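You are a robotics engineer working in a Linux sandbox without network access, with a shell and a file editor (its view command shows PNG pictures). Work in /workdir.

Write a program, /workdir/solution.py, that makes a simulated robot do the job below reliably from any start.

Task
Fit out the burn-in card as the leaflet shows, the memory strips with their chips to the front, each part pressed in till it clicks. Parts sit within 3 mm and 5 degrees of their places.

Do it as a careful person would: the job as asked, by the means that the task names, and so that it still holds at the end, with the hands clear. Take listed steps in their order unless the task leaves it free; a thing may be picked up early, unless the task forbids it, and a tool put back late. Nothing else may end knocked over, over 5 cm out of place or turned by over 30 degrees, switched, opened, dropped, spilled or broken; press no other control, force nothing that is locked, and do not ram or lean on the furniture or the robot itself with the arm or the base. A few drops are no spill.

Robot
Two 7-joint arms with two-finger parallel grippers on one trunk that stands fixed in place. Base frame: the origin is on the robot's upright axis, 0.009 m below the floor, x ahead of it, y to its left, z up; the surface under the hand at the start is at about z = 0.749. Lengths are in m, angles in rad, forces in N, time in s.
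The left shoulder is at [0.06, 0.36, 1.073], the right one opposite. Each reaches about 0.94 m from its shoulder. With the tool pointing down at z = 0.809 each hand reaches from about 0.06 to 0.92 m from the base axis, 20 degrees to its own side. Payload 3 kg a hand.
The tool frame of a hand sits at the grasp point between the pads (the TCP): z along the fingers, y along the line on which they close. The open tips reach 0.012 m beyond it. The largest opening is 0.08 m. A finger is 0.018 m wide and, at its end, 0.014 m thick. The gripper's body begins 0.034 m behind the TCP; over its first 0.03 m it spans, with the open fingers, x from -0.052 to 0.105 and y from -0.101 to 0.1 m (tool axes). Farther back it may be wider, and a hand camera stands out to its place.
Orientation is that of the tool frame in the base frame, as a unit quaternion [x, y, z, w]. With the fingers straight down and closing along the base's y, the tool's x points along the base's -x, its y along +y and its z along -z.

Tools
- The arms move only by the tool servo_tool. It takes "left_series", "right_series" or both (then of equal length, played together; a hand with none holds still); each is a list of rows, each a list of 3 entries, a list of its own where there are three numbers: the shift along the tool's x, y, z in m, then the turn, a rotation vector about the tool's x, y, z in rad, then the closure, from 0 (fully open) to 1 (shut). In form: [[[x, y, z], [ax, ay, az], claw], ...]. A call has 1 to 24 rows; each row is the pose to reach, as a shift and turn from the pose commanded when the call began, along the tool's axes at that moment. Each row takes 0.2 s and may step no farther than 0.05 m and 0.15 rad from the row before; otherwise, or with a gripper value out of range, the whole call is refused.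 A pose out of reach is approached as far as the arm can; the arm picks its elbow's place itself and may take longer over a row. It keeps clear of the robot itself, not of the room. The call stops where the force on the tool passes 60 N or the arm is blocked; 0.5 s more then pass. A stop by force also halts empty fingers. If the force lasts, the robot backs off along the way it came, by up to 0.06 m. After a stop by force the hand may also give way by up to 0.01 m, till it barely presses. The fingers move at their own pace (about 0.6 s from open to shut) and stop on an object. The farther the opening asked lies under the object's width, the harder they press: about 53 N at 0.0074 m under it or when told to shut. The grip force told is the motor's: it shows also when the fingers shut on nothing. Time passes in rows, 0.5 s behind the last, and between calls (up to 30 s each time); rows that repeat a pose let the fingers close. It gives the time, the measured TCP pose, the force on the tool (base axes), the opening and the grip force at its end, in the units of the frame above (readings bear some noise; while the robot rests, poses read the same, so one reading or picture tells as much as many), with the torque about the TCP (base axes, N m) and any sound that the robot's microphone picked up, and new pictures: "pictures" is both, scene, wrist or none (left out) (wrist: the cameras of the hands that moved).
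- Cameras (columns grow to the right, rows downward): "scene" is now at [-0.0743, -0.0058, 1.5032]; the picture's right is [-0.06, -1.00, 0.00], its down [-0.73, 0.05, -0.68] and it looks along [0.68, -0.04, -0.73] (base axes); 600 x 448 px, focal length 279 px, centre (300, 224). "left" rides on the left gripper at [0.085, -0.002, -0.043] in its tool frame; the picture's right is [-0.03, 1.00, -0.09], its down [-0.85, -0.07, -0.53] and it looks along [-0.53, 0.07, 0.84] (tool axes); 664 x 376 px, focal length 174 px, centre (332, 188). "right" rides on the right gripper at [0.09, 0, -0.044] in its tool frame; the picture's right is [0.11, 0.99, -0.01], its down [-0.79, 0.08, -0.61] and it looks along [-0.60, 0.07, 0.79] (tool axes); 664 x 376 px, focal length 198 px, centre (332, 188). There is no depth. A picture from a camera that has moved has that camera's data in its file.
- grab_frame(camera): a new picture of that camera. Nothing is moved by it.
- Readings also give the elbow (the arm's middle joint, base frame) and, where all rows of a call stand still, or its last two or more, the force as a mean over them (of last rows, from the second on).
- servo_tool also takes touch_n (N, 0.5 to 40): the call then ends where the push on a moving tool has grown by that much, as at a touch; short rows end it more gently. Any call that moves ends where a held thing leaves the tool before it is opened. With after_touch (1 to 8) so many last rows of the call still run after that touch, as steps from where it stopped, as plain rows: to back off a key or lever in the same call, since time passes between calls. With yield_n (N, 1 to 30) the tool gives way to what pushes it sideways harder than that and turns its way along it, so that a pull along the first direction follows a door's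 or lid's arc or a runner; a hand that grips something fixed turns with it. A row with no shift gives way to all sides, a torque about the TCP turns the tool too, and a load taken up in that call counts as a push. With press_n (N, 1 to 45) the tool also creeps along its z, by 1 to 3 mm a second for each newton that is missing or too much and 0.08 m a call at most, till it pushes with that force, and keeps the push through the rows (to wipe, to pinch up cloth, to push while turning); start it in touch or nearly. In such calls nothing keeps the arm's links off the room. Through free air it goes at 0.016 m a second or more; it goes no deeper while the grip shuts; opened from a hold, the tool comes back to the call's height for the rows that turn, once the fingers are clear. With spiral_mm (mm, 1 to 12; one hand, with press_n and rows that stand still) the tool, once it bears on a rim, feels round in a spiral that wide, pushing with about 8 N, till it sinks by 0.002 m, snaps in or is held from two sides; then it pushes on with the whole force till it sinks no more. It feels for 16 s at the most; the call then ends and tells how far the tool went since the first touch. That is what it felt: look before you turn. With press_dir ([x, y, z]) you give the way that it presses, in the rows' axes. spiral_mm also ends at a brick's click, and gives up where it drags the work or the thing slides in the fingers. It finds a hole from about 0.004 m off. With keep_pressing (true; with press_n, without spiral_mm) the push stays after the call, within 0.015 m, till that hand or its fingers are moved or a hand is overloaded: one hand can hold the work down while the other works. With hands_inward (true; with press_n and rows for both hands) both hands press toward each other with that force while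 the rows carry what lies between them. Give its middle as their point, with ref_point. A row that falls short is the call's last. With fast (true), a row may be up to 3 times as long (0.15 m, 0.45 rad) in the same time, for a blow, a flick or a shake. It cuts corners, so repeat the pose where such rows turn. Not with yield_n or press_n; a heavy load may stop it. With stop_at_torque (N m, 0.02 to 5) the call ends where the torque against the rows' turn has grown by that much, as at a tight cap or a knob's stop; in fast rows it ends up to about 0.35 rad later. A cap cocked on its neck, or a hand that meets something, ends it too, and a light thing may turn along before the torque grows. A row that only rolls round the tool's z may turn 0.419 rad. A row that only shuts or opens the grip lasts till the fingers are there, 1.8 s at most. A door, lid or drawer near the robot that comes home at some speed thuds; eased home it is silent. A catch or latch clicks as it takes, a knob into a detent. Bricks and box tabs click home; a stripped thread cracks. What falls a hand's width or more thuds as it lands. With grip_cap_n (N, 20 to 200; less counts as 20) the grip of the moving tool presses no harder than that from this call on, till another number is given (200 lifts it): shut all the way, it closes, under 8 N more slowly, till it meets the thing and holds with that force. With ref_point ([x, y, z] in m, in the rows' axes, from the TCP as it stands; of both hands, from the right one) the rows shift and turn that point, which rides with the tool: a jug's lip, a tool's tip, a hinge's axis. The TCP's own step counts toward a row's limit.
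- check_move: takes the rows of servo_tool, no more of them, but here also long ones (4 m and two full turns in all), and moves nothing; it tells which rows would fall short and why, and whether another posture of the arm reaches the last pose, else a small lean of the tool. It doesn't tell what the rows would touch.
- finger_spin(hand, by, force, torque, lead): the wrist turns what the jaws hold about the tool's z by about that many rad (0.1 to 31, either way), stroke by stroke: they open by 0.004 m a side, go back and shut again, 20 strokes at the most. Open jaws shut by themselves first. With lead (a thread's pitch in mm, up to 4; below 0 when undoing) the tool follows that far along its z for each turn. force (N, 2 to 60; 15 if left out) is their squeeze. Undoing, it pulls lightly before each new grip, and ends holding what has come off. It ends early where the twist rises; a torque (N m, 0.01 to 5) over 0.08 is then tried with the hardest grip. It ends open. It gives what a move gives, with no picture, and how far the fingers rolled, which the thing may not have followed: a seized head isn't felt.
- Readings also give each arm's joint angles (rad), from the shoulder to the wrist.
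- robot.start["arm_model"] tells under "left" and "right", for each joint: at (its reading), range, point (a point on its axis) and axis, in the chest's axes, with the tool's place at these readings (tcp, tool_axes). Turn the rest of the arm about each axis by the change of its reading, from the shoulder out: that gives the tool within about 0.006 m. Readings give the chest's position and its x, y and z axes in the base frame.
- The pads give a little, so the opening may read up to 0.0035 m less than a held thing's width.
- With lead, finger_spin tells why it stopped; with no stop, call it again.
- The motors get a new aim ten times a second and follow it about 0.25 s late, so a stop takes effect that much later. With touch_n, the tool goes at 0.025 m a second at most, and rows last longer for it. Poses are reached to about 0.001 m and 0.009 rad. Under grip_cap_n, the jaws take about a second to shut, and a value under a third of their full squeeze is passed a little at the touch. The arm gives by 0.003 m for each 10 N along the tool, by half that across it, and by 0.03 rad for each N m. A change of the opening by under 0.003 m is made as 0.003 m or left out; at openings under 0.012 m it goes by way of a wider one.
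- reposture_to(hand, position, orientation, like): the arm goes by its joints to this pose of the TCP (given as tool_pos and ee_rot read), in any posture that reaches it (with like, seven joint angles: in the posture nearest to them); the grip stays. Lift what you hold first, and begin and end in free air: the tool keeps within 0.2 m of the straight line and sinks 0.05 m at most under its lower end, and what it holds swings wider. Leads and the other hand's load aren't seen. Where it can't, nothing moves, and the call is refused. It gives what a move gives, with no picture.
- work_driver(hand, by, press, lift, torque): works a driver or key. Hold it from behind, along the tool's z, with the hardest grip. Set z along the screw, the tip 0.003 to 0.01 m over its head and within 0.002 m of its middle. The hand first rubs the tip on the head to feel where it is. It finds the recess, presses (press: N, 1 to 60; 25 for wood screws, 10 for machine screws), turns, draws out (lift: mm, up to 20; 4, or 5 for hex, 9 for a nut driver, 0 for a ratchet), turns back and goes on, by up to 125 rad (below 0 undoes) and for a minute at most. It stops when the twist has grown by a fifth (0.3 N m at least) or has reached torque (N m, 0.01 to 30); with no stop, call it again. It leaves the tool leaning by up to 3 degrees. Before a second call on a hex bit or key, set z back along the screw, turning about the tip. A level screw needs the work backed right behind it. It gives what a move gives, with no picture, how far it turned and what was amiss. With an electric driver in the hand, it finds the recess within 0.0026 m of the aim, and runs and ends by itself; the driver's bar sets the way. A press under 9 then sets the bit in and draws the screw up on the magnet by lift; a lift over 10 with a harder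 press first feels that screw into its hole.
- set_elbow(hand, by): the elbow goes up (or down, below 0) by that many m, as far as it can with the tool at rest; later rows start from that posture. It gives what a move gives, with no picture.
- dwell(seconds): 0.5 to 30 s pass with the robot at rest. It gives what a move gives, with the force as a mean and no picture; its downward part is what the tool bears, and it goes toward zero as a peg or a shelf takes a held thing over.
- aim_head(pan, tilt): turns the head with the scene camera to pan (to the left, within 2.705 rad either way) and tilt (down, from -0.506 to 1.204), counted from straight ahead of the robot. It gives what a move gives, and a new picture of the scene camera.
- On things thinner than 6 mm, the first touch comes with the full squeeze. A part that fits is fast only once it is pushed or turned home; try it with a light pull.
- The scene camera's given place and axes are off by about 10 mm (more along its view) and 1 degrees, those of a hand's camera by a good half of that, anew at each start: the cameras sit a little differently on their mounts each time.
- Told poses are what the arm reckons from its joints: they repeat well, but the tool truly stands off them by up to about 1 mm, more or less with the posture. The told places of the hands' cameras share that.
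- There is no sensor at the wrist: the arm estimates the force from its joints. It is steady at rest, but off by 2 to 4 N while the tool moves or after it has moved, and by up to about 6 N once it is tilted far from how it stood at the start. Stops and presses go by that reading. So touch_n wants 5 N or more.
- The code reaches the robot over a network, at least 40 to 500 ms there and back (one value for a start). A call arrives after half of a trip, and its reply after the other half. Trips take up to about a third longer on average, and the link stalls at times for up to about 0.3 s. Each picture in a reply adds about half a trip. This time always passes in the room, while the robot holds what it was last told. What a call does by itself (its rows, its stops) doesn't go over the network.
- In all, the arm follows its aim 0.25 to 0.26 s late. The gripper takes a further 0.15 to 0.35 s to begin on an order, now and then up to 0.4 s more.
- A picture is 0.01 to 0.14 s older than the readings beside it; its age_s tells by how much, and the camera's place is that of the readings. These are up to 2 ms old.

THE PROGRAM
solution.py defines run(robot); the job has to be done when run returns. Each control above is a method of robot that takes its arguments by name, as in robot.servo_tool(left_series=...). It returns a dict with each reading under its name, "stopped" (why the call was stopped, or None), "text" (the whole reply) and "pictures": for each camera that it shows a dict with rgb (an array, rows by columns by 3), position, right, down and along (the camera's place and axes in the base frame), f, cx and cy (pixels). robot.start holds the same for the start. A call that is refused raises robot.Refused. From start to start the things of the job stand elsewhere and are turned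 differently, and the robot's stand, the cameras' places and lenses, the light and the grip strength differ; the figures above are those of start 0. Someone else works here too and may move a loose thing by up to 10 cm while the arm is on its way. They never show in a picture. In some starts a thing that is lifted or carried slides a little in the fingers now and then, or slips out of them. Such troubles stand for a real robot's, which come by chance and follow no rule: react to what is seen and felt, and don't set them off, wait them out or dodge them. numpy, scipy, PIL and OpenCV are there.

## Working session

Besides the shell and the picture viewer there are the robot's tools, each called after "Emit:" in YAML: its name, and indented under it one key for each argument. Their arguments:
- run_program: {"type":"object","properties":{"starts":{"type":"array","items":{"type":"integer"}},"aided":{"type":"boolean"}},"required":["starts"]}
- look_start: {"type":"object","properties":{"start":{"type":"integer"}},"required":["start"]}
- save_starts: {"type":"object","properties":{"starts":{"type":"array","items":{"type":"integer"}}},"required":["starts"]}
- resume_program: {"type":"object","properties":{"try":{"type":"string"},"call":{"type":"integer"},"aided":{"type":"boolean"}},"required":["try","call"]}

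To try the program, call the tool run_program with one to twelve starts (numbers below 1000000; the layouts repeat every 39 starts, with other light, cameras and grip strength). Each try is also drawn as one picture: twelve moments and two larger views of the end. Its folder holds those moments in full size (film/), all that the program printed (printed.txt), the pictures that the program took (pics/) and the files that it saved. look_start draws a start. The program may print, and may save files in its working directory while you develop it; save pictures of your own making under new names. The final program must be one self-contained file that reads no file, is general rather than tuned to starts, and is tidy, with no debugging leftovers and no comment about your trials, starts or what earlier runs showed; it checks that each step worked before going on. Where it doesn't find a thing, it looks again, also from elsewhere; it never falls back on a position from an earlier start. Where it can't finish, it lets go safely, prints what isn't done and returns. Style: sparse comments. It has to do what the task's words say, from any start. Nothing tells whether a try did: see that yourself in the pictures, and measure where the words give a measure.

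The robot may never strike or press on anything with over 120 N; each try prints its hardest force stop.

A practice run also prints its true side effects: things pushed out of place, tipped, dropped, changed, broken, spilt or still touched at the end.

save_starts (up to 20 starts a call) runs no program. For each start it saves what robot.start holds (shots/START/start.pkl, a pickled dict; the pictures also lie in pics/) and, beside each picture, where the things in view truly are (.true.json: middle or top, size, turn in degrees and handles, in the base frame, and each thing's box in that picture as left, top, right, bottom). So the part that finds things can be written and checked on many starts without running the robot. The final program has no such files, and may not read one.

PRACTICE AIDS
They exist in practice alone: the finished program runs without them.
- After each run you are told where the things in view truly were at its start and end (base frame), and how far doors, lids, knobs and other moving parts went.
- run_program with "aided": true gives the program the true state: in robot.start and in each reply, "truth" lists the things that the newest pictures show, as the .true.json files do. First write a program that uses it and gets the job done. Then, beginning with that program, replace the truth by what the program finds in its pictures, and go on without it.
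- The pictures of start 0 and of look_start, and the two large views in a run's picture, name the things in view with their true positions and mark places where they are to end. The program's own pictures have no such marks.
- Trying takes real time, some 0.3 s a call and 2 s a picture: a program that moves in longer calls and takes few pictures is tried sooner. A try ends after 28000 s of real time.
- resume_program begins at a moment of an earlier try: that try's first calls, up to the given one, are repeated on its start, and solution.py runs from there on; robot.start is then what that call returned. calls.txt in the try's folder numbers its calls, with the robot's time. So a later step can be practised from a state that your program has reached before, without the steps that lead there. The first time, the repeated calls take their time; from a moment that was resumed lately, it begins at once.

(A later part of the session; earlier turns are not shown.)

```bash
cd /workdir && ls -la . src dev && wc -l src/*.py dev/*.py
```

```text
.:
total 96
drwxr-xr-x  9 agent agent  4096 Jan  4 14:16 .
drwxr-xr-x 22 root  root   4096 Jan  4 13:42 ..
-rw-r--r--  1 agent agent  3303 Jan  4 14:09 base.py
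-rw-r--r--  1 agent agent   309 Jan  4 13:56 cal0.pkl
-rw-r--r--  1 agent agent  2557 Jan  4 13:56 cal0.py
drwxr-xr-x  2 agent agent  4096 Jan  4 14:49 dev
-rw-r--r--  1 agent agent   735 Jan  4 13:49 mont.py
-rw-r--r--  1 agent agent   841 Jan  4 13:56 o.py
drwxr-xr-x  2 agent agent  4096 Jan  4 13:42 pics
-rw-r--r--  1 agent agent   412 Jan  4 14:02 pr.sh
drwxr-xr-x 26 agent agent  4096 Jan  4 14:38 runs
drwxr-xr-x 22 agent agent  4096 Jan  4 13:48 shots
-rw-r--r--  1 agent agent 24332 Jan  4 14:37 solution.py
drwxr-xr-x  2 agent agent  4096 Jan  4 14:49 src
drwxr-xr-x  3 agent agent  4096 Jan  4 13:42 start0
-rw-r--r--  1 agent agent   595 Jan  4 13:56 t.py
-rw-r--r--  1 agent agent   698 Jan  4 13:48 tr.py
drwxr-xr-x  2 agent agent  4096 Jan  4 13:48 v

dev:
total 88
drwxr-xr-x 2 agent agent  4096 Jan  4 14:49 .
drwxr-xr-x 9 agent agent  4096 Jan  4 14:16 ..
-rw-r--r-- 1 agent agent  4290 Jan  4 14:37 collect.py
-rw-r--r-- 1 agent agent  1345 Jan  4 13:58 fitcard.py
-rw-r--r-- 1 agent agent  2185 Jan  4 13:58 fitparts.py
-rw-r--r-- 1 agent agent 28563 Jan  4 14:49 fits.pkl
-rw-r--r-- 1 agent agent  5382 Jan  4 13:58 geo0.py
-rw-r--r-- 1 agent agent   196 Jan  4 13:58 he0.pkl
-rw-r--r-- 1 agent agent  2885 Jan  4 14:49 lib.py
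-rw-r--r-- 1 agent agent  1440 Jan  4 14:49 ps.py
-rw-r--r-- 1 agent agent   983 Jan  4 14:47 recal.py
-rw-r--r-- 1 agent agent  2077 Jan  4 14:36 st.py
-rw-r--r-- 1 agent agent  1702 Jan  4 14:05 stiff.py
-rw-r--r-- 1 agent agent  1102 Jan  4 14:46 t.py

src:
total 44
drwxr-xr-x 2 agent agent 4096 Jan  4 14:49 .
drwxr-xr-x 9 agent agent 4096 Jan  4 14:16 ..
-rw-r--r-- 1 agent agent 7540 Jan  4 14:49 10_geometry.py
-rw-r--r-- 1 agent agent 3861 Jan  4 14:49 20_models.py
-rw-r--r-- 1 agent agent 4980 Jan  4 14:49 30_camera.py
-rw-r--r-- 1 agent agent 3906 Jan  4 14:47 35_card.py
-rw-r--r-- 1 agent agent 6232 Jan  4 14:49 40_parts.py
-rw-r--r-- 1 agent agent 3864 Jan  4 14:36 50_arm.py
  181 src/10_geometry.py
   67 src/20_models.py
  106 src/30_camera.py
   75 src/35_card.py
  114 src/40_parts.py
   84 src/50_arm.py
   75 dev/collect.py
   22 dev/fitcard.py
   32 dev/fitparts.py
   84 dev/geo0.py
   49 dev/lib.py
   23 dev/ps.py
   18 dev/recal.py
   34 dev/st.py
   24 dev/stiff.py
   18 dev/t.py
 1006 total
```

```bash
cd /workdir && cat src/10_geometry.py src/20_models.py
```

```text
"""Fits out the burn-in card. Lengths are in mm, angles in degrees, poses are 4 x 4 matrices."""
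import itertools
from functools import cached_property, lru_cache

import cv2
import numpy as np
from scipy import ndimage
from scipy.spatial import ConvexHull
from scipy.spatial.transform import Rotation

X, Y, Z = np.eye(3)
CORNERS = np.array(list(itertools.product((-1, 1), repeat=3)))
norm = np.linalg.norm
SIGHTS = np.array([v / norm(v) for v in itertools.product(range(-3, 4), repeat=3) if max(np.abs(v)) == 3])


class Trouble(Exception):
    """A step didn't work out."""


# ---------------------------------------------------------------- geometry

def unit(v):
    return v / (norm(v, axis=-1, keepdims=True) + 1e-12)


def turn(vector):
    return Rotation.from_rotvec(vector, degrees=True).as_matrix()


def turn_of(R):
    return Rotation.from_matrix(R).as_rotvec(degrees=True)


def frame(p=(0, 0, 0), R=np.eye(3)):
    p = np.asarray(p, float)
    T = np.zeros(np.broadcast_shapes(p.shape[:-1], R.shape[:-2]) + (4, 4))
    T[..., :3, :3], T[..., :3, 3], T[..., 3, 3] = R, p, 1
    return T


def inv(T):
    return np.linalg.inv(T)


def apply(T, points):
    return points @ np.swapaxes(T[..., :3, :3], -1, -2) + (T[..., None, :3, 3] if T.ndim > 2 else T[:3, 3])


def shifted(T, by):
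    return frame(T[..., :3, 3] + by, T[..., :3, :3])


def nudged(T, x):
    """T shifted by x[:3] and turned about its own origin by x[3:6]."""
    return frame(T[..., :3, 3] + x[..., :3], turn(x[..., 3:6]) @ T[..., :3, :3])


def difference(A, B):
    return np.concatenate([A[..., :3, 3] - B[:3, 3], turn_of(A[..., :3, :3] @ B[:3, :3].T)], -1)


def heading(v):
    return np.degrees(np.arctan2(v[..., 1], v[..., 0]))


def wrap(degrees):
    return (degrees + 180) % 360 - 180


def angle(a, b, axis):
    return np.degrees(np.arctan2((np.cross(a, b) * axis).sum(-1), (a * b).sum(-1)))


def swing(a, b):
    """The shortest turn from direction a to direction b."""
    axis = np.cross(a, b)
    return unit(axis) * np.degrees(np.arctan2(norm(axis), a @ b))


def tool(azimuth, tilt=0):
    """Tool axes with the camera toward azimuth; a tilt over 0 raises the camera."""
    return turn(Z * azimuth) @ turn(-Y * tilt) @ np.diag([1., -1, -1])


def box(x, y, low, high, width, depth, bevel=0):
    half = np.array([width, depth, high - low]) / 2
    points = np.vstack([CORNERS * (half - bevel * (1 - e)) for e in np.eye(3)]) if bevel else CORNERS * half
    return points + [x, y, (low + high) / 2]


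def rod(x, y, low, high, radius):
    a = np.arange(12) * np.pi / 6
    return np.vstack([np.c_[x + radius * np.cos(a), y + radius * np.sin(a), 0 * a + z] for z in (low, high)])


def solve(residuals, x, prior, spread, soft, rounds=3):
    """Robust least squares with x held near prior by spread; gives x and its covariance."""
    for _ in range(rounds):
        r = residuals(x)
        J = np.array([residuals(x + e * .01) - r for e in np.eye(len(x))]).T / .01
        weighted = J.T / (1 + (r / soft) ** 2)
        cov = inv(weighted @ J + np.diag(np.power(spread, -2.)))
        x = x - cov @ (weighted @ r + (x - prior) / np.square(spread))
    return x, cov


class Shape:
    """Convex solids, each as (material, corner points), with samples along their edges."""

    def __init__(self, solids, scale=1., spacing=1.5):
        self.solids = [(material, points * scale) for material, points in solids]
        self.materials, self.spacing = sorted({material for material, _ in solids}), spacing
        self.hulls = [ConvexHull(points) for _, points in self.solids]
        self.corners = np.vstack([points for _, points in self.solids])
        planes = [np.unique(hull.equations.round(5), axis=0) for hull in self.hulls]
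        self.planes = np.vstack(planes)
        self.first = np.cumsum([0] + [len(p) for p in planes])[:-1]
        rows = []
        for (material, points), hull in zip(self.solids, self.hulls):
            for face, side in itertools.product(range(0 if material in FAINT else hull.nsimplex), range(3)):
                other = hull.neighbors[face, side]
                n1, n2 = hull.equations[[face, other], :3]
                if other < face or n1 @ n2 > .999:
                    continue
                a, b = points[np.delete(hull.simplices[face], side)]
                count = int(norm(b - a) / spacing + .3)
                rows += [[*(a + (b - a) * (k + .5) / count), *unit(b - a), *n1, *n2, material in BY_HUE]
                         for k in range(count)]
        self.edge, self.along, self.n1, self.n2, by_hue = np.split(np.reshape(rows, (-1, 13)), [3, 6, 9, 12], 1)
        self.by_hue = by_hue[:, 0] > 0

    def depth(self, points):
        """How deep each point lies in each solid."""
        return -np.maximum.reduceat(points @ self.planes[:, :3].T + self.planes[:, 3], self.first, 1)

    def hides(self, points, eye):
        a = points @ self.planes[:, :3].T + self.planes[:, 3] + .02
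        b = self.planes[:, :3] @ eye + self.planes[:, 3] + .02
        t = a / (a - b + 1e-12)
        enter = np.maximum.reduceat(np.where(b < a, t, 0), self.first, 1)
        leave = np.minimum.reduceat(np.where(b >= a, t, 1), self.first, 1)
        return (np.maximum(enter, 0) < leave).any(1)

    def visible_edges(self, eye):
        sight = unit(eye - self.edge)
        a, b = (sight * self.n1).sum(1), (sight * self.n2).sum(1)
        crease = ~self.by_hue & (a > .3) & (b > .3) & ((self.n1 * self.n2).sum(1) < .5)
        k = np.flatnonzero((a * b < 0) | crease)
        return k[~self.hides(self.edge[k], eye)]

    @cached_property
    def aspects(self):
        """Samples of the faces and of the edges, and the area or length that each stands for from each of SIGHTS."""
        random, points, areas, materials = np.random.default_rng(0), [], [], []
        density = 2500 / sum(hull.area for hull in self.hulls)
        for (material, corners), hull in zip(self.solids, self.hulls):
            for (a, b, c), plane in zip(corners[hull.simplices], hull.equations):
                area = norm(np.cross(b - a, c - a)) / 2
                count = int(area * density) + 1
                points += list(random.dirichlet([1, 1, 1], count) @ [a, b, c])
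                areas += [plane[:3] * area / count] * count
                materials += [self.materials.index(material)] * count
        points, materials = np.array(points), np.array(materials)
        seen = np.maximum(SIGHTS @ np.transpose(areas), 0) * [~self.hides(points, sight * 500) for sight in SIGHTS]
        faces, face_weights = thin_out(np.c_[points, materials * 1e3], seen, 150)
        seen = np.array([np.bincount(self.visible_edges(sight * 500), minlength=len(self.edge)) for sight in SIGHTS])
        edges, edge_weights = thin_out(np.c_[self.edge, abs(self.along) * 1e3], seen * self.spacing, 110)
        return points[faces], materials[faces], face_weights, self.edge[edges], self.along[edges], edge_weights


def thin_out(points, weights, count):
    """Evenly spread picks among the points, each with the weights of the points nearest to it."""
    used = weights.astype(bool).mean(0) > .03
    picks, distance, owner = [], np.where(used, np.inf, 0), np.zeros(len(points), int)
    while len(picks) < count and distance.any():
        picks.append(distance.argmax())
        away = norm(points - points[picks[-1]], axis=1)
        owner[away < distance] = len(picks) - 1
        distance = np.minimum(distance, away)
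    return picks, ((weights * used) @ np.eye(len(picks))[owner]).astype(np.float32)


# ---------------------------------------------------------------- the things, at their nominal size

COLOURS = {'mat': (110, 145, 170), 'base': (130, 130, 135), 'board': (45, 100, 62), 'slot': (40, 40, 40), 'hole': (85, 85, 85),
           'white': (200, 200, 200), 'jack': (175, 60, 50), 'orange': (220, 115, 42), 'brown': (175, 100, 52),
           'yellow': (220, 178, 35), 'red': (210, 48, 45), 'brass': (210, 170, 65), 'navy': (30, 55, 120),
           'dark': (52, 52, 54), 'green': (35, 105, 58), 'steel': (150, 150, 150), 'alloy': (150, 150, 150)}
METALS = {'steel', 'alloy', 'brass'}
FAINT = {'base', 'board', 'hole'}
BY_HUE = {'slot', 'brown', 'orange', 'yellow', 'red', 'brass', 'green'}

# A part's z points away from its socket; its origin is the middle of its body.
PARTS = {
    'strip': [('green', box(0, 0, -15.6, 15.6, 133.3, 1.3))]
             + [('dark', box(x, -1.2, -5.5, 8.5, 11, 1.1)) for x in np.arange(-3.5, 4) * 15.4],
    'relay': [('orange', box(0, 0, -11.4, 11.4, 22.8, 16.2, 1.3)), ('dark', box(0, 0, -17.4, -11, 18, 12))],
    'fuse': [('yellow', box(0, 0, -6, 3.6, 17.7, 3.9, .4)), ('yellow', box(0, 0, 3.6, 6.1, 18.6, 5.1, .4))]
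            + [('steel', box(x, 0, -12.6, -5.5, 5.3, .7)) for x in (-4.65, 4.65)],
    'flash': [('brown', box(0, 0, -6.9, 6.8, 31, 26.9, 1.4)), ('navy', box(0, 0, -8.8, -6.9, 34, 27.8)),
              ('dark', box(0, 0, -15, -8.8, 26, 18)), ('dark', box(0, 0, 6, 7.05, 19.1, 14.1))]
             + [('steel', box(x, 0, 6, 7.4, 3.7, 18)) for x in (-11.25, 11.25)],
    'sink': [('alloy', box(0, 0, -11, -7, 28, 28))] + [('alloy', box(0, 4.35 * k, -7, 11, 28, 2)) for k in range(-3, 4)],
    'link': [('red', box(0, 0, -8.9, 8.9, 28.9, 9, 2.1))] + [('brass', rod(x, 0, -18.4, -8.4, 1.75)) for x in (-9.5, 9.5)],
}

# The leaflet's steps: part, and the middle of each socket's mouth in the card's frame (z from its board).
STEPS = [('strip', [(-22, y, 8.1) for y in (70, 45, 20, -5)]),
         ('relay', [(83, 60, 7.3)]),
         ('fuse', [(83, 22, 7.8), (83, -5, 7.8)]),
         ('flash', [(-76, -52, 7.3), (-26, -52, 7.3)]),
         ('sink', [(24, -52, 5.9)]),
         ('link', [(77, -36, 9.5), (77, -64, 9.5)])]
BOARD = 13.8


def card_solids():
    solids = [('base', box(0, 0, -BOARD, -1.6, 208, 169)), ('board', box(0, 0, -1.6, 0, 206, 166))]
    sockets = {'strip': ('slot', 139.8, 8.3, None), 'relay': ('white', 25, 19, (19, 13)),
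               'fuse': ('white', 21.4, 8.2, None), 'flash': ('white', 33, 25, (27, 19)), 'sink': ('slot', 34.6, 34.6, None)}
    latch = box(0, 0, 0, 21.8, 4.3, 7.3)
    for kind, mouths in STEPS:
        for x, y, z in mouths:
            if kind == 'link':
                solids += [('jack', rod(x + side * 9.5, y, 0, z, 6.1)) for side in (-1, 1)]
                continue
            material, width, depth, hole = sockets[kind]
            solids.append((material, box(x, y, 0, z, width, depth)))
            if hole:
                solids.append(('hole', box(x, y, z, z + .01, *hole)))
            if kind == 'strip':
                solids += [('white', apply(frame([x + side * 70, y, -1.6], turn(Y * side * 10.6)), latch))
                           for side in (-1, 1)]
    return solids


def hand_solids(gap):
    """The hand in its tool frame."""
    solids = [np.vstack([box(0, 0, -35, -34, 36, 196), box(0, 0, -100, -50, 62, 204)]),
              box(-38, 0, -100, -45.5, 28, 34), rod(0, 0, -220, -100, 56),
              apply(frame([87, 0, -43], turn(-Y * 34)), box(0, 0, -28, 0, 27, 32)),
              np.vstack([box(30, 0, -95, -78, 1, 24), box(85, 0, -72, -58, 1, 24)])]
    for side in (-1, 1):
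        root = box(0, side * (gap / 2 + 8.5), -10, -9, 18, 12)
        solids += [box(0, side * (gap / 2 + 7), -9.5, 12, 18, 14),
                   np.vstack([root, box(0, side * (gap / 2 + 20), -36, -30, 21, 14)])]
    return solids
```

```bash
cd /workdir && cat src/30_camera.py src/35_card.py
```

```text
# ---------------------------------------------------------------- pictures

class Camera:
    """What is learnt about a camera: the error of its told pose, and its colour balance."""

    def __init__(self):
        self.error = np.zeros(6)
        self.gain = np.ones(3, np.float32)


class Shot:
    def __init__(self, picture, camera, hand, gap):
        self.rgb, self.f, self.camera, self.hand, self.gap = picture['rgb'], picture['f'], camera, hand, gap
        self.centre = np.array([picture['cx'], picture['cy']]) - .5
        axes = np.array([picture['right'], picture['down'], picture['along']]).T
        self.told = frame(np.array(picture['position']) * 1000, turn(turn_of(axes)))
        self.correct(camera.error)

    def correct(self, error):
        self.pose = self.told @ frame(error[:3], turn(error[3:]))
        self.eye = self.pose[:3, 3]
        lens = np.array([[self.f, 0, self.centre[0]], [0, self.f, self.centre[1]], [0, 0, 1]])
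        self.matrix = lens @ inv(self.pose)[:3]

    def project(self, points):
        q = points @ self.matrix[:, :3].T + self.matrix[:, 3]
        return q[..., :2] / np.maximum(q[..., 2:], 1)

    def sees(self, points):
        ahead = (points - self.eye) @ self.pose[:3, 2] > 20
        return ahead & (sample(self.open, self.project(points)[None], cv2.INTER_NEAREST)[0] > 0)

    def paint(self, image, points, value):
        if ((points - self.eye) @ self.pose[:3, 2]).max() > 20:
            outline = cv2.convexHull(np.clip(self.project(points) * 16, -3e5, 3e5).astype(np.int32))
            cv2.fillConvexPoly(image, outline, value, shift=4)

    def flatten(self, image, T, cell, half):
        """The image as it would lie on T's xy plane, half cells to each side of its origin."""
        H = self.matrix @ T @ np.array([[cell, 0, -cell * half[0]], [0, cell, -cell * half[1]], [0, 0, 0], [0, 0, 1]])
        size = 2 * int(half[0]) + 1, 2 * int(half[1]) + 1
        flat = cv2.warpPerspective(image, H, size, flags=cv2.INTER_LINEAR | cv2.WARP_INVERSE_MAP)
        flat[np.add.outer(np.arange(size[1]) * H[2, 1], np.arange(size[0]) * H[2, 0]) + H[2, 2] < 20] = 0
        return flat

    @cached_property
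    def open(self):
        """1 where the hand itself doesn't block the view."""
        mask = np.ones(self.rgb.shape[:2], np.uint8)
        solids = hand_solids(self.gap)
        for points in solids[:1] + solids[-4:]:
            self.paint(mask, apply(self.hand, points), 0)
        return cv2.erode(mask, np.ones((5, 5), np.uint8), borderValue=0)

    @lru_cache(24)
    def smooth(self):
        return cv2.GaussianBlur(np.sqrt(self.rgb * self.camera.gain + 8) * 16, (0, 0), .6)


def sample(image, uv, how=cv2.INTER_LINEAR):
    return cv2.remap(image, np.asarray(uv, np.float32), None, how)


def match_edges(shot, shape, T, reach):
    """Edge samples of the shape with the nearest image edge to each, and how many were looked for."""
    k = shape.visible_edges(apply(inv(T), shot.eye))
    if len(k):
        k = k[shot.sees(apply(T, shape.edge[k]))]
    if not len(k):
        return np.zeros((0, 3)), np.zeros((0, 2)), np.zeros((0, 2)), 0
    uv = shot.project(apply(T, shape.edge[k]))
    along = unit(shot.project(apply(T, shape.edge[k] + shape.along[k] * .1)) - uv)
    across = along[:, ::-1] * [1, -1]
    steps = np.arange(-reach - .5, reach + .51, .125)
    line, image = uv[:, None] + across[:, None] * steps[:, None], shot.smooth()
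    profile = sum(sample(image, line + along[:, None] * side, cv2.INTER_CUBIC) for side in (-.7, 0, .7)) / 3
    hue = shape.by_hue[k]
    profile[hue] = 1.5 * (profile[hue] - profile[hue].mean(2, keepdims=True))
    slope, steps = norm(profile[:, 8:] - profile[:, :-8], axis=2), steps[5:-5]
    peaks = slope[:, 1:-1] * ((slope[:, 1:-1] >= slope[:, 2:]) & (slope[:, 1:-1] > slope[:, :-2]))
    best = (peaks * np.exp(-.5 * (steps / reach) ** 2)).argmax(1)
    found = peaks[np.arange(len(k)), best] > 6
    return shape.edge[k][found], (uv + across * steps[best, None])[found], across[found], len(k)


def misses(shots, matches, T, scale=1.):
    return np.concatenate([((shot.project(apply(T, points * scale)) - uv) * across).sum(1)
                           for shot, (points, uv, across, _) in zip(shots, matches)])


def agreement(errors, matches):
    return (abs(errors) < .6).sum() / max(sum(match[3] for match in matches), 10)


def fit_edges(shots, shape, T, spread, reaches=(2, 1.5, 1.2), axes=np.eye(3), prior=None):
    """Refines a pose within spread (along axes); also gives the share of the edges that agree."""
    prior = T if prior is None else prior
    basis = np.kron(np.eye(2), axes)
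    x = difference(T, prior) @ basis
    for reach in reaches:
        matches = [match_edges(shot, shape, T, reach) for shot in shots]
        x, _ = solve(lambda v: misses(shots, matches, nudged(prior, basis @ v)), x, 0, spread, reach / 4)
        T = nudged(prior, basis @ x)
    return T, agreement(misses(shots, matches, T), matches)


# ---------------------------------------------------------------- finding the card

def opponent(rgb):
    r, g, b = cv2.split(np.sqrt(cv2.GaussianBlur(rgb.astype(np.float32), (0, 0), .8)))
    return cv2.merge([(r + g + b) / 3, 2 * (r - g), 2 * (g - b)])


@lru_cache
def card_drawing():
    drawing = np.full((301, 301, 3), COLOURS['mat'], np.uint8)
    for material, points in card_solids():
        outline = cv2.convexHull(((points[points[:, 2] < 10, :2] + 150) * 16).astype(np.int32))
        cv2.fillConvexPoly(drawing, outline, COLOURS[material], shift=4)
    return opponent(drawing)


def match_patch(shot, image, T, scale, middle, half, reach, cell):
    """How like the card's drawing around middle the picture gets within reach, and where."""
    half, reach = np.array(half) // cell, reach // cell
    patch = sample(card_drawing(), np.dstack(np.meshgrid(*[np.arange(-h, h + 1) * cell for h in half])) + middle + 150)
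    T = T @ frame(np.r_[middle, 7] * scale)
    flat = shot.flatten(image, T, cell * scale, half + reach)
    _, likeness, _, place = cv2.minMaxLoc(cv2.matchTemplate(flat, patch, cv2.TM_CCOEFF_NORMED))
    return likeness, apply(T, np.r_[np.subtract(place, reach), 0] * cell * scale)


def spot_card(shot, T, reach):
    """The card's apparent pose and scale within reach of T, and the likeness."""
    image = opponent(shot.rgb)
    stages = [(range(-180, 180, 6), (.88, .97, 1.06), reach)] if reach > 50 else []
    for yaws, scales, reach in stages + [((-4, -2, 0, 2, 4), np.arange(.8, 1.16, .03), 45)]:
        tries = [(T @ frame(R=turn(Z * yaw)), scale) for yaw, scale in itertools.product(yaws, scales)]
        likeness, place, T, scale = max((match_patch(shot, image, *each, (0, 0), (108, 90), reach, 3) + each
                                         for each in tries), key=lambda found: found[0])
        T = frame([*place[:2], T[2, 3]], T[:3, :3])
    return T, scale, likeness


def match_sockets(shot, T):
    """Points of the card and where the picture shows them, in the form of match_edges."""
    T, scale, _ = spot_card(shot, T, 45)
    image, middles = opponent(shot.rgb), [(-76, -52), (-26, -52), (24, -52), (77, -50), (83, 8), (83, 58)]
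    places = [match_patch(shot, image, T, scale, middle, (20, 22), 11, 1)[1] for middle in middles]
    points = np.c_[middles, np.full(6, 7)]
    return np.repeat(points, 2, 0), np.repeat(shot.project(np.array(places)), 2, 0), np.tile(np.eye(2), (6, 1)), 12


def calibrate(shots, T, scale, scale_spread):
    """Finds a camera's error and colour balance with the card's pose and scale; also gives the share of agreeing edges."""
    def residuals(x):
        for k, shot in enumerate(shots):
            shot.correct(x[7:13] + np.r_[x[13 + 3 * k:16 + 3 * k], 0, 0, 0])
        return misses(shots, matches, nudged(T, x), x[6] / 100)

    def card_at(x):
        return nudged(T, x) @ np.diag([x[6] / 100] * 3 + [1])

    card, camera = Shape(card_solids(), spacing=2), shots[0].camera
    x = prior = np.r_[np.zeros(6), scale * 100, np.zeros(6 + 3 * len(shots))]
    spread = [30, 30, 30, .001, .001, 10, scale_spread, 10, 10, 10, 1, 1, 1] + [.1] * 3 * len(shots)
    matches = [match_sockets(shot, T) for shot in shots]
    for soft in (20, 4, 2, 1):
        x, _ = solve(residuals, x, prior, spread, soft)
    residuals(x)
    rims = apply(card_at(x), np.array([(u, v, 7.3) for u in (-84, -76, -68, -34, -26, -18) for v in (-63, -41)]))
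    white = np.median(np.vstack([sample(shot.rgb, shot.project(rims)[None])[0] for shot in shots]), 0)
    camera.gain = (200 / np.maximum(white, 40)).astype(np.float32)
    for reach in (3, 2, 1.5, 1.2, 1.2):
        residuals(x)
        matches = [match_edges(shot, card, card_at(x), reach) for shot in shots]
        x, _ = solve(residuals, x, prior, spread, reach / 4)
    camera.error = x[7:13]
    return nudged(T, x), x[6] / 100, agreement(residuals(x), matches)
```

```bash
cd /workdir && cat src/40_parts.py src/50_arm.py
```

```text
# ---------------------------------------------------------------- finding the parts

TONES = (40, 44, 24)
FACES_UP = turn([[0, 0, 0], [90, 0, 0], [0, 90, 0], [180, 0, 0], [-90, 0, 0], [0, -90, 0]])


def tone_of(rgb):
    r, g, b = np.moveaxis(np.log(rgb + 14), -1, 0)
    bins = (r - g + 1.2) / .08, (g - b + 1.3) / .08, (np.log(rgb.mean(-1) + 14) - 2.6) / .14
    return np.ravel_multi_index([k.astype(int) for k in bins], TONES, mode='clip')


def tone_shares(tones):
    counts = np.bincount(tones.ravel(), minlength=np.prod(TONES)).reshape(TONES) / max(tones.size, 1)
    return ndimage.gaussian_filter(counts, .7).ravel().astype(np.float32)


@lru_cache
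def tones_of(material):
    """How often a material shows each tone under varied dye, shade and glare."""
    random, count, colour = np.random.default_rng(0), 200000, np.array(COLOURS[material])
    dye = np.exp(random.normal(0, .11 if np.ptp(colour) > 20 else .04, (count, 3)))
    shade = np.exp(random.uniform(*((-1.7, .6) if material in METALS else (-1.2, .2)), (count, 1)))
    glare = random.exponential(40 if colour.max() > 150 else 15, (count, 1))
    return tone_shares(tone_of(np.minimum(np.hypot(colour * dye * shade, glare), 300)))


def colour_odds(shot, materials, known, window=np.s_[:, :]):
    """Log odds that each pixel shows each material, and neither the surroundings nor one of the known solids."""
    tones = tone_of(np.maximum((shot.smooth()[window] / 16) ** 2 - 8, 0))
    usual = tone_shares(tones[shot.open[window] > 0])[tones] + 2e-5
    for material in {material for material, _ in known} - METALS:
        cover = np.zeros_like(shot.open)
        for points in (points for other, points in known if other == material):
            shot.paint(cover, points, 1)
        usual += cv2.dilate(cover, None)[window] * tones_of(material)[tones]
    odds = [np.log(np.clip(tones_of(material)[tones] / usual, .7 if material in METALS else .1, 10)) for material in materials]
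    return np.array(odds) * shot.open[window]


def edge_field(image):
    """The strength (up to 1) and doubled direction of the edge at each pixel."""
    dx, dy = cv2.Sobel(image, -1, 1, 0), cv2.Sobel(image, -1, 0, 1)
    xx, xy, yy = (dx * dx).sum(2), (dx * dy).sum(2), (dy * dy).sum(2)
    return np.dstack([yy - xx, -2 * xy]) / (xx + yy + 3000)[..., None]


class Evidence:
    """Rates poses of a shape near a place by colours and edges."""

    def __init__(self, shots, shape, place, known):
        self.shape, self.views = shape, []
        radius = norm(shape.corners, axis=1).max() + 45
        for shot in shots:
            if not shot.sees(place[None])[0]:
                continue
            outline = shot.project(place + CORNERS * [radius, radius, 25])
            low, high = np.clip([outline.min(0), outline.max(0)], 0, shot.open.shape[::-1]).astype(int)
            window = np.s_[low[1]:high[1], low[0]:high[0]]
            odds = colour_odds(shot, shape.materials, known, window)
            field = edge_field(shot.smooth()[window]) * shot.open[window][..., None]
            matrix = shot.matrix - np.outer([*low, 0], shot.matrix[2])
            self.views.append((shot.eye, matrix, odds, field))

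    @lru_cache(4)
    def blurred(self, blur):
        return [(cv2.GaussianBlur(np.vstack(odds), (0, 0), blur), cv2.GaussianBlur(field, (0, 0), blur))
                for _, _, odds, field in self.views]

    def rate(self, poses, blur):
        """The summed colour odds and the length of the edges found, as means over the views."""
        faces, materials, areas, edges, along, lengths = self.shape.aspects
        points = np.c_[np.vstack([faces, edges, along]), np.arange(len(faces) + 2 * len(edges)) < len(faces) + len(edges)]
        colours = outlines = np.zeros(len(poses))
        for (eye, matrix, odds, _), (stack, field) in zip(self.views, self.blurred(blur)):
            sight = (np.einsum('ni,nij->nj', eye - poses[:, :3, 3], poses[:, :3, :3]) @ SIGHTS.T).argmax(1)
            q = np.swapaxes(matrix @ poses, 0, 1).astype(np.float32) @ points.T.astype(np.float32)
            f, e, a = np.split(q, [len(faces), len(faces) + len(edges)], 2)
            rows = np.clip(f[1] / f[2], 0, odds.shape[1] - 1) + (materials * odds.shape[1]).astype(np.float32)
            colours = colours + (cv2.remap(stack, f[0] / f[2], rows, cv2.INTER_LINEAR) * areas[sight]).sum(1)
            uv = e[:2] / e[2]
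            du, dv = a[:2] - uv * a[2]
            c, s = cv2.split(cv2.remap(field, *uv, cv2.INTER_LINEAR))
            found = (c * (du * du - dv * dv) + 2 * s * du * dv) / (du * du + dv * dv + 1)
            outlines = outlines + ((found - .15) * lengths[sight]).sum(1)
        return np.array([colours, outlines]) / max(len(self.views), 1)


def search_poses(evidence, seeds, table, spread):
    """Climbs from the seeds, dropping the worse ones; gives the best distinct poses."""
    random, size = np.random.default_rng(0), np.ptp(evidence.shape.corners, axis=0)
    steps = np.r_[1, 1, 1, 130 / np.sqrt(size @ size - size ** 2)]
    corners = evidence.shape.corners[ConvexHull(evidence.shape.corners).vertices]
    for keep, children, strides, blur in ((60, 6, (spread, spread / 2, 2, 2), 2), (24, 14, (2, 2, 1.5, 1.5), 1.4),
                                          (8, 24, (1.2, 1, .8, .6, .4, .3), .7)):
        for stride in strides:
            moves = random.normal(0, 1, (len(seeds), children, 6)) * steps * stride
            moves[:, 0] = 0
            tries = nudged(np.repeat(seeds, children, 0), moves.reshape(-1, 6))
            sunk = np.maximum(table - 1.5 - (tries[:, 2, :3] @ corners.T).min(1) - tries[:, 2, 3], 0)
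            scores = ([1, EDGE] @ evidence.rate(tries, blur) - 40 * sunk).reshape(len(seeds), children)
            seeds = tries[np.arange(len(seeds)) * children + scores.argmax(1)]
        ranked, kept = seeds[np.argsort(-scores.max(1))], []
        while len(ranked) and len(kept) < keep:
            kept.append(ranked[0])
            alike = (ranked[:, :3, 2] @ ranked[0, :3, 2] > .96) & (abs(ranked[:, :3, 0] @ ranked[0, :3, 0]) > .96)
            ranked = ranked[~alike | (norm(ranked[:, :3, 3] - ranked[0, :3, 3], axis=1) > 2.5)]
        seeds = np.array(kept)
    return seeds


EDGE = 8


# ---------------------------------------------------------------- the arms

class Arm:
    def __init__(self, job, name, side):
        self.job, self.name, self.side = job, name, side
        self.shoulder = np.array([60, 360 * side, 1073])
        self.home = frame([400, 480 * side, 1020], tool(180))
        self.camera = Camera()
        self.aim = self.pose
        self.jaws = 80

    def read(self, what):
        return np.array(self.job.reply[f'{self.name}_{what}'])

    @property
    def pose(self):
        return frame(self.read('tool_pos') * 1000, Rotation.from_quat(self.read('ee_rot')).as_matrix())

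    @property
    def gap(self):
        return float(self.read('opening')) * 1000

    def posture(self, T):
        """With the elbow up: the wrist's distance from the shoulder, its bend, and its twist from mid-range."""
        z = T[..., :3, 2]
        back = T[..., :3, 3] - 207 * z - self.shoulder
        out = unit(back * [1, 1, 0])
        for _ in range(4):
            wrist = back - 88 * out
            stretch, ahead = norm(wrist, axis=-1, keepdims=True), unit(wrist * [1, 1, 0])
            dip = np.arccos(np.minimum((stretch ** 2 + 47624) / (786 * stretch), 1)) + .21 - np.arcsin(unit(wrist)[..., 2:])
            forearm = ahead * np.cos(dip) - Z * np.sin(dip)
            hinge = unit(np.cross(forearm, z) + .06 * np.cross(Z, ahead))
            out = unit(np.cross(z, hinge))
        return stretch[..., 0], angle(forearm, z, hinge), wrap(45 - self.side * angle(out, -T[..., :3, 0], z))

    def strain(self, T):
        """0 for an easy pose, over 1 for one that is likely out of reach."""
        stretch, bend, twist = self.posture(T)
        return np.max([0 * bend, (stretch - 670) / 42, (360 - stretch) / 90, (abs(twist) - 120) / 36, (25 - bend) / 45], 0)

    def coordinates(self, T):
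        """Place, lean and azimuth of a tool pose, the azimuth counted the way that the wrist winds."""
        lean = swing(-Z, T[:3, 2])
        rough = heading(T[:3, 3] - 200 * T[:3, 2] - self.shoulder) + 180 + self.side * (self.posture(T)[2] - 45)
        return np.r_[T[:3, 3], lean, rough + wrap(heading(turn(-lean) @ T[:3, 0]) - rough)]

    def line(self, start, goal, step=40):
        a = self.coordinates(start)
        d = self.coordinates(goal) - a
        count = int(max(norm(d[:3]) / step, (norm(d[3:6]) + abs(d[6])) / 7.5)) + 1
        return [frame(c[:3], turn(c[3:6]) @ tool(c[6])) for c in a + np.outer(np.arange(1, count + 1) / count, d)]

    def rows(self, poses):
        rows, v = [], np.zeros(3)
        for D in inv(self.aim) @ np.array(poses):
            short = turn_of(D[:3, :3])
            v = min(short, short - 360 * unit(short), key=lambda w: norm(w - v))
            rows.append([(D[:3, 3] / 1000).tolist(), np.radians(v).tolist(), 1 - self.jaws / 80])
        return {f'{self.name}_series': rows}

    def play(self, poses, **options):
        """Follows the poses; tells whether a touch or a force ended the move."""
        for k in range(0, len(poses), 24):
            chunk = poses[k:k + 24]
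            reply = self.job.note(self.job.robot.servo_tool(**self.rows(chunk), **options))
            self.aim = chunk[-1]
            if reply['stopped'] or 'out of reach' in reply['text']:
                self.aim = self.pose
                print('   !', reply['stopped'], [l for l in reply['text'].split('\n') if 'out of reach' in l])
                return True
        return False

    def shoot(self):
        picture = self.job.robot.grab_frame(camera=self.name)['pictures'][self.name]
        return Shot(picture, self.camera, self.pose, self.gap)


def viewpoint(target, azimuth, tilt, distance):
    """The tool pose from which the hand's camera faces the target."""
    R = tool(azimuth, tilt)
    return frame(target - R @ ([87, 0, -43] + distance * np.array([-.56, 0, .83])), R)
```

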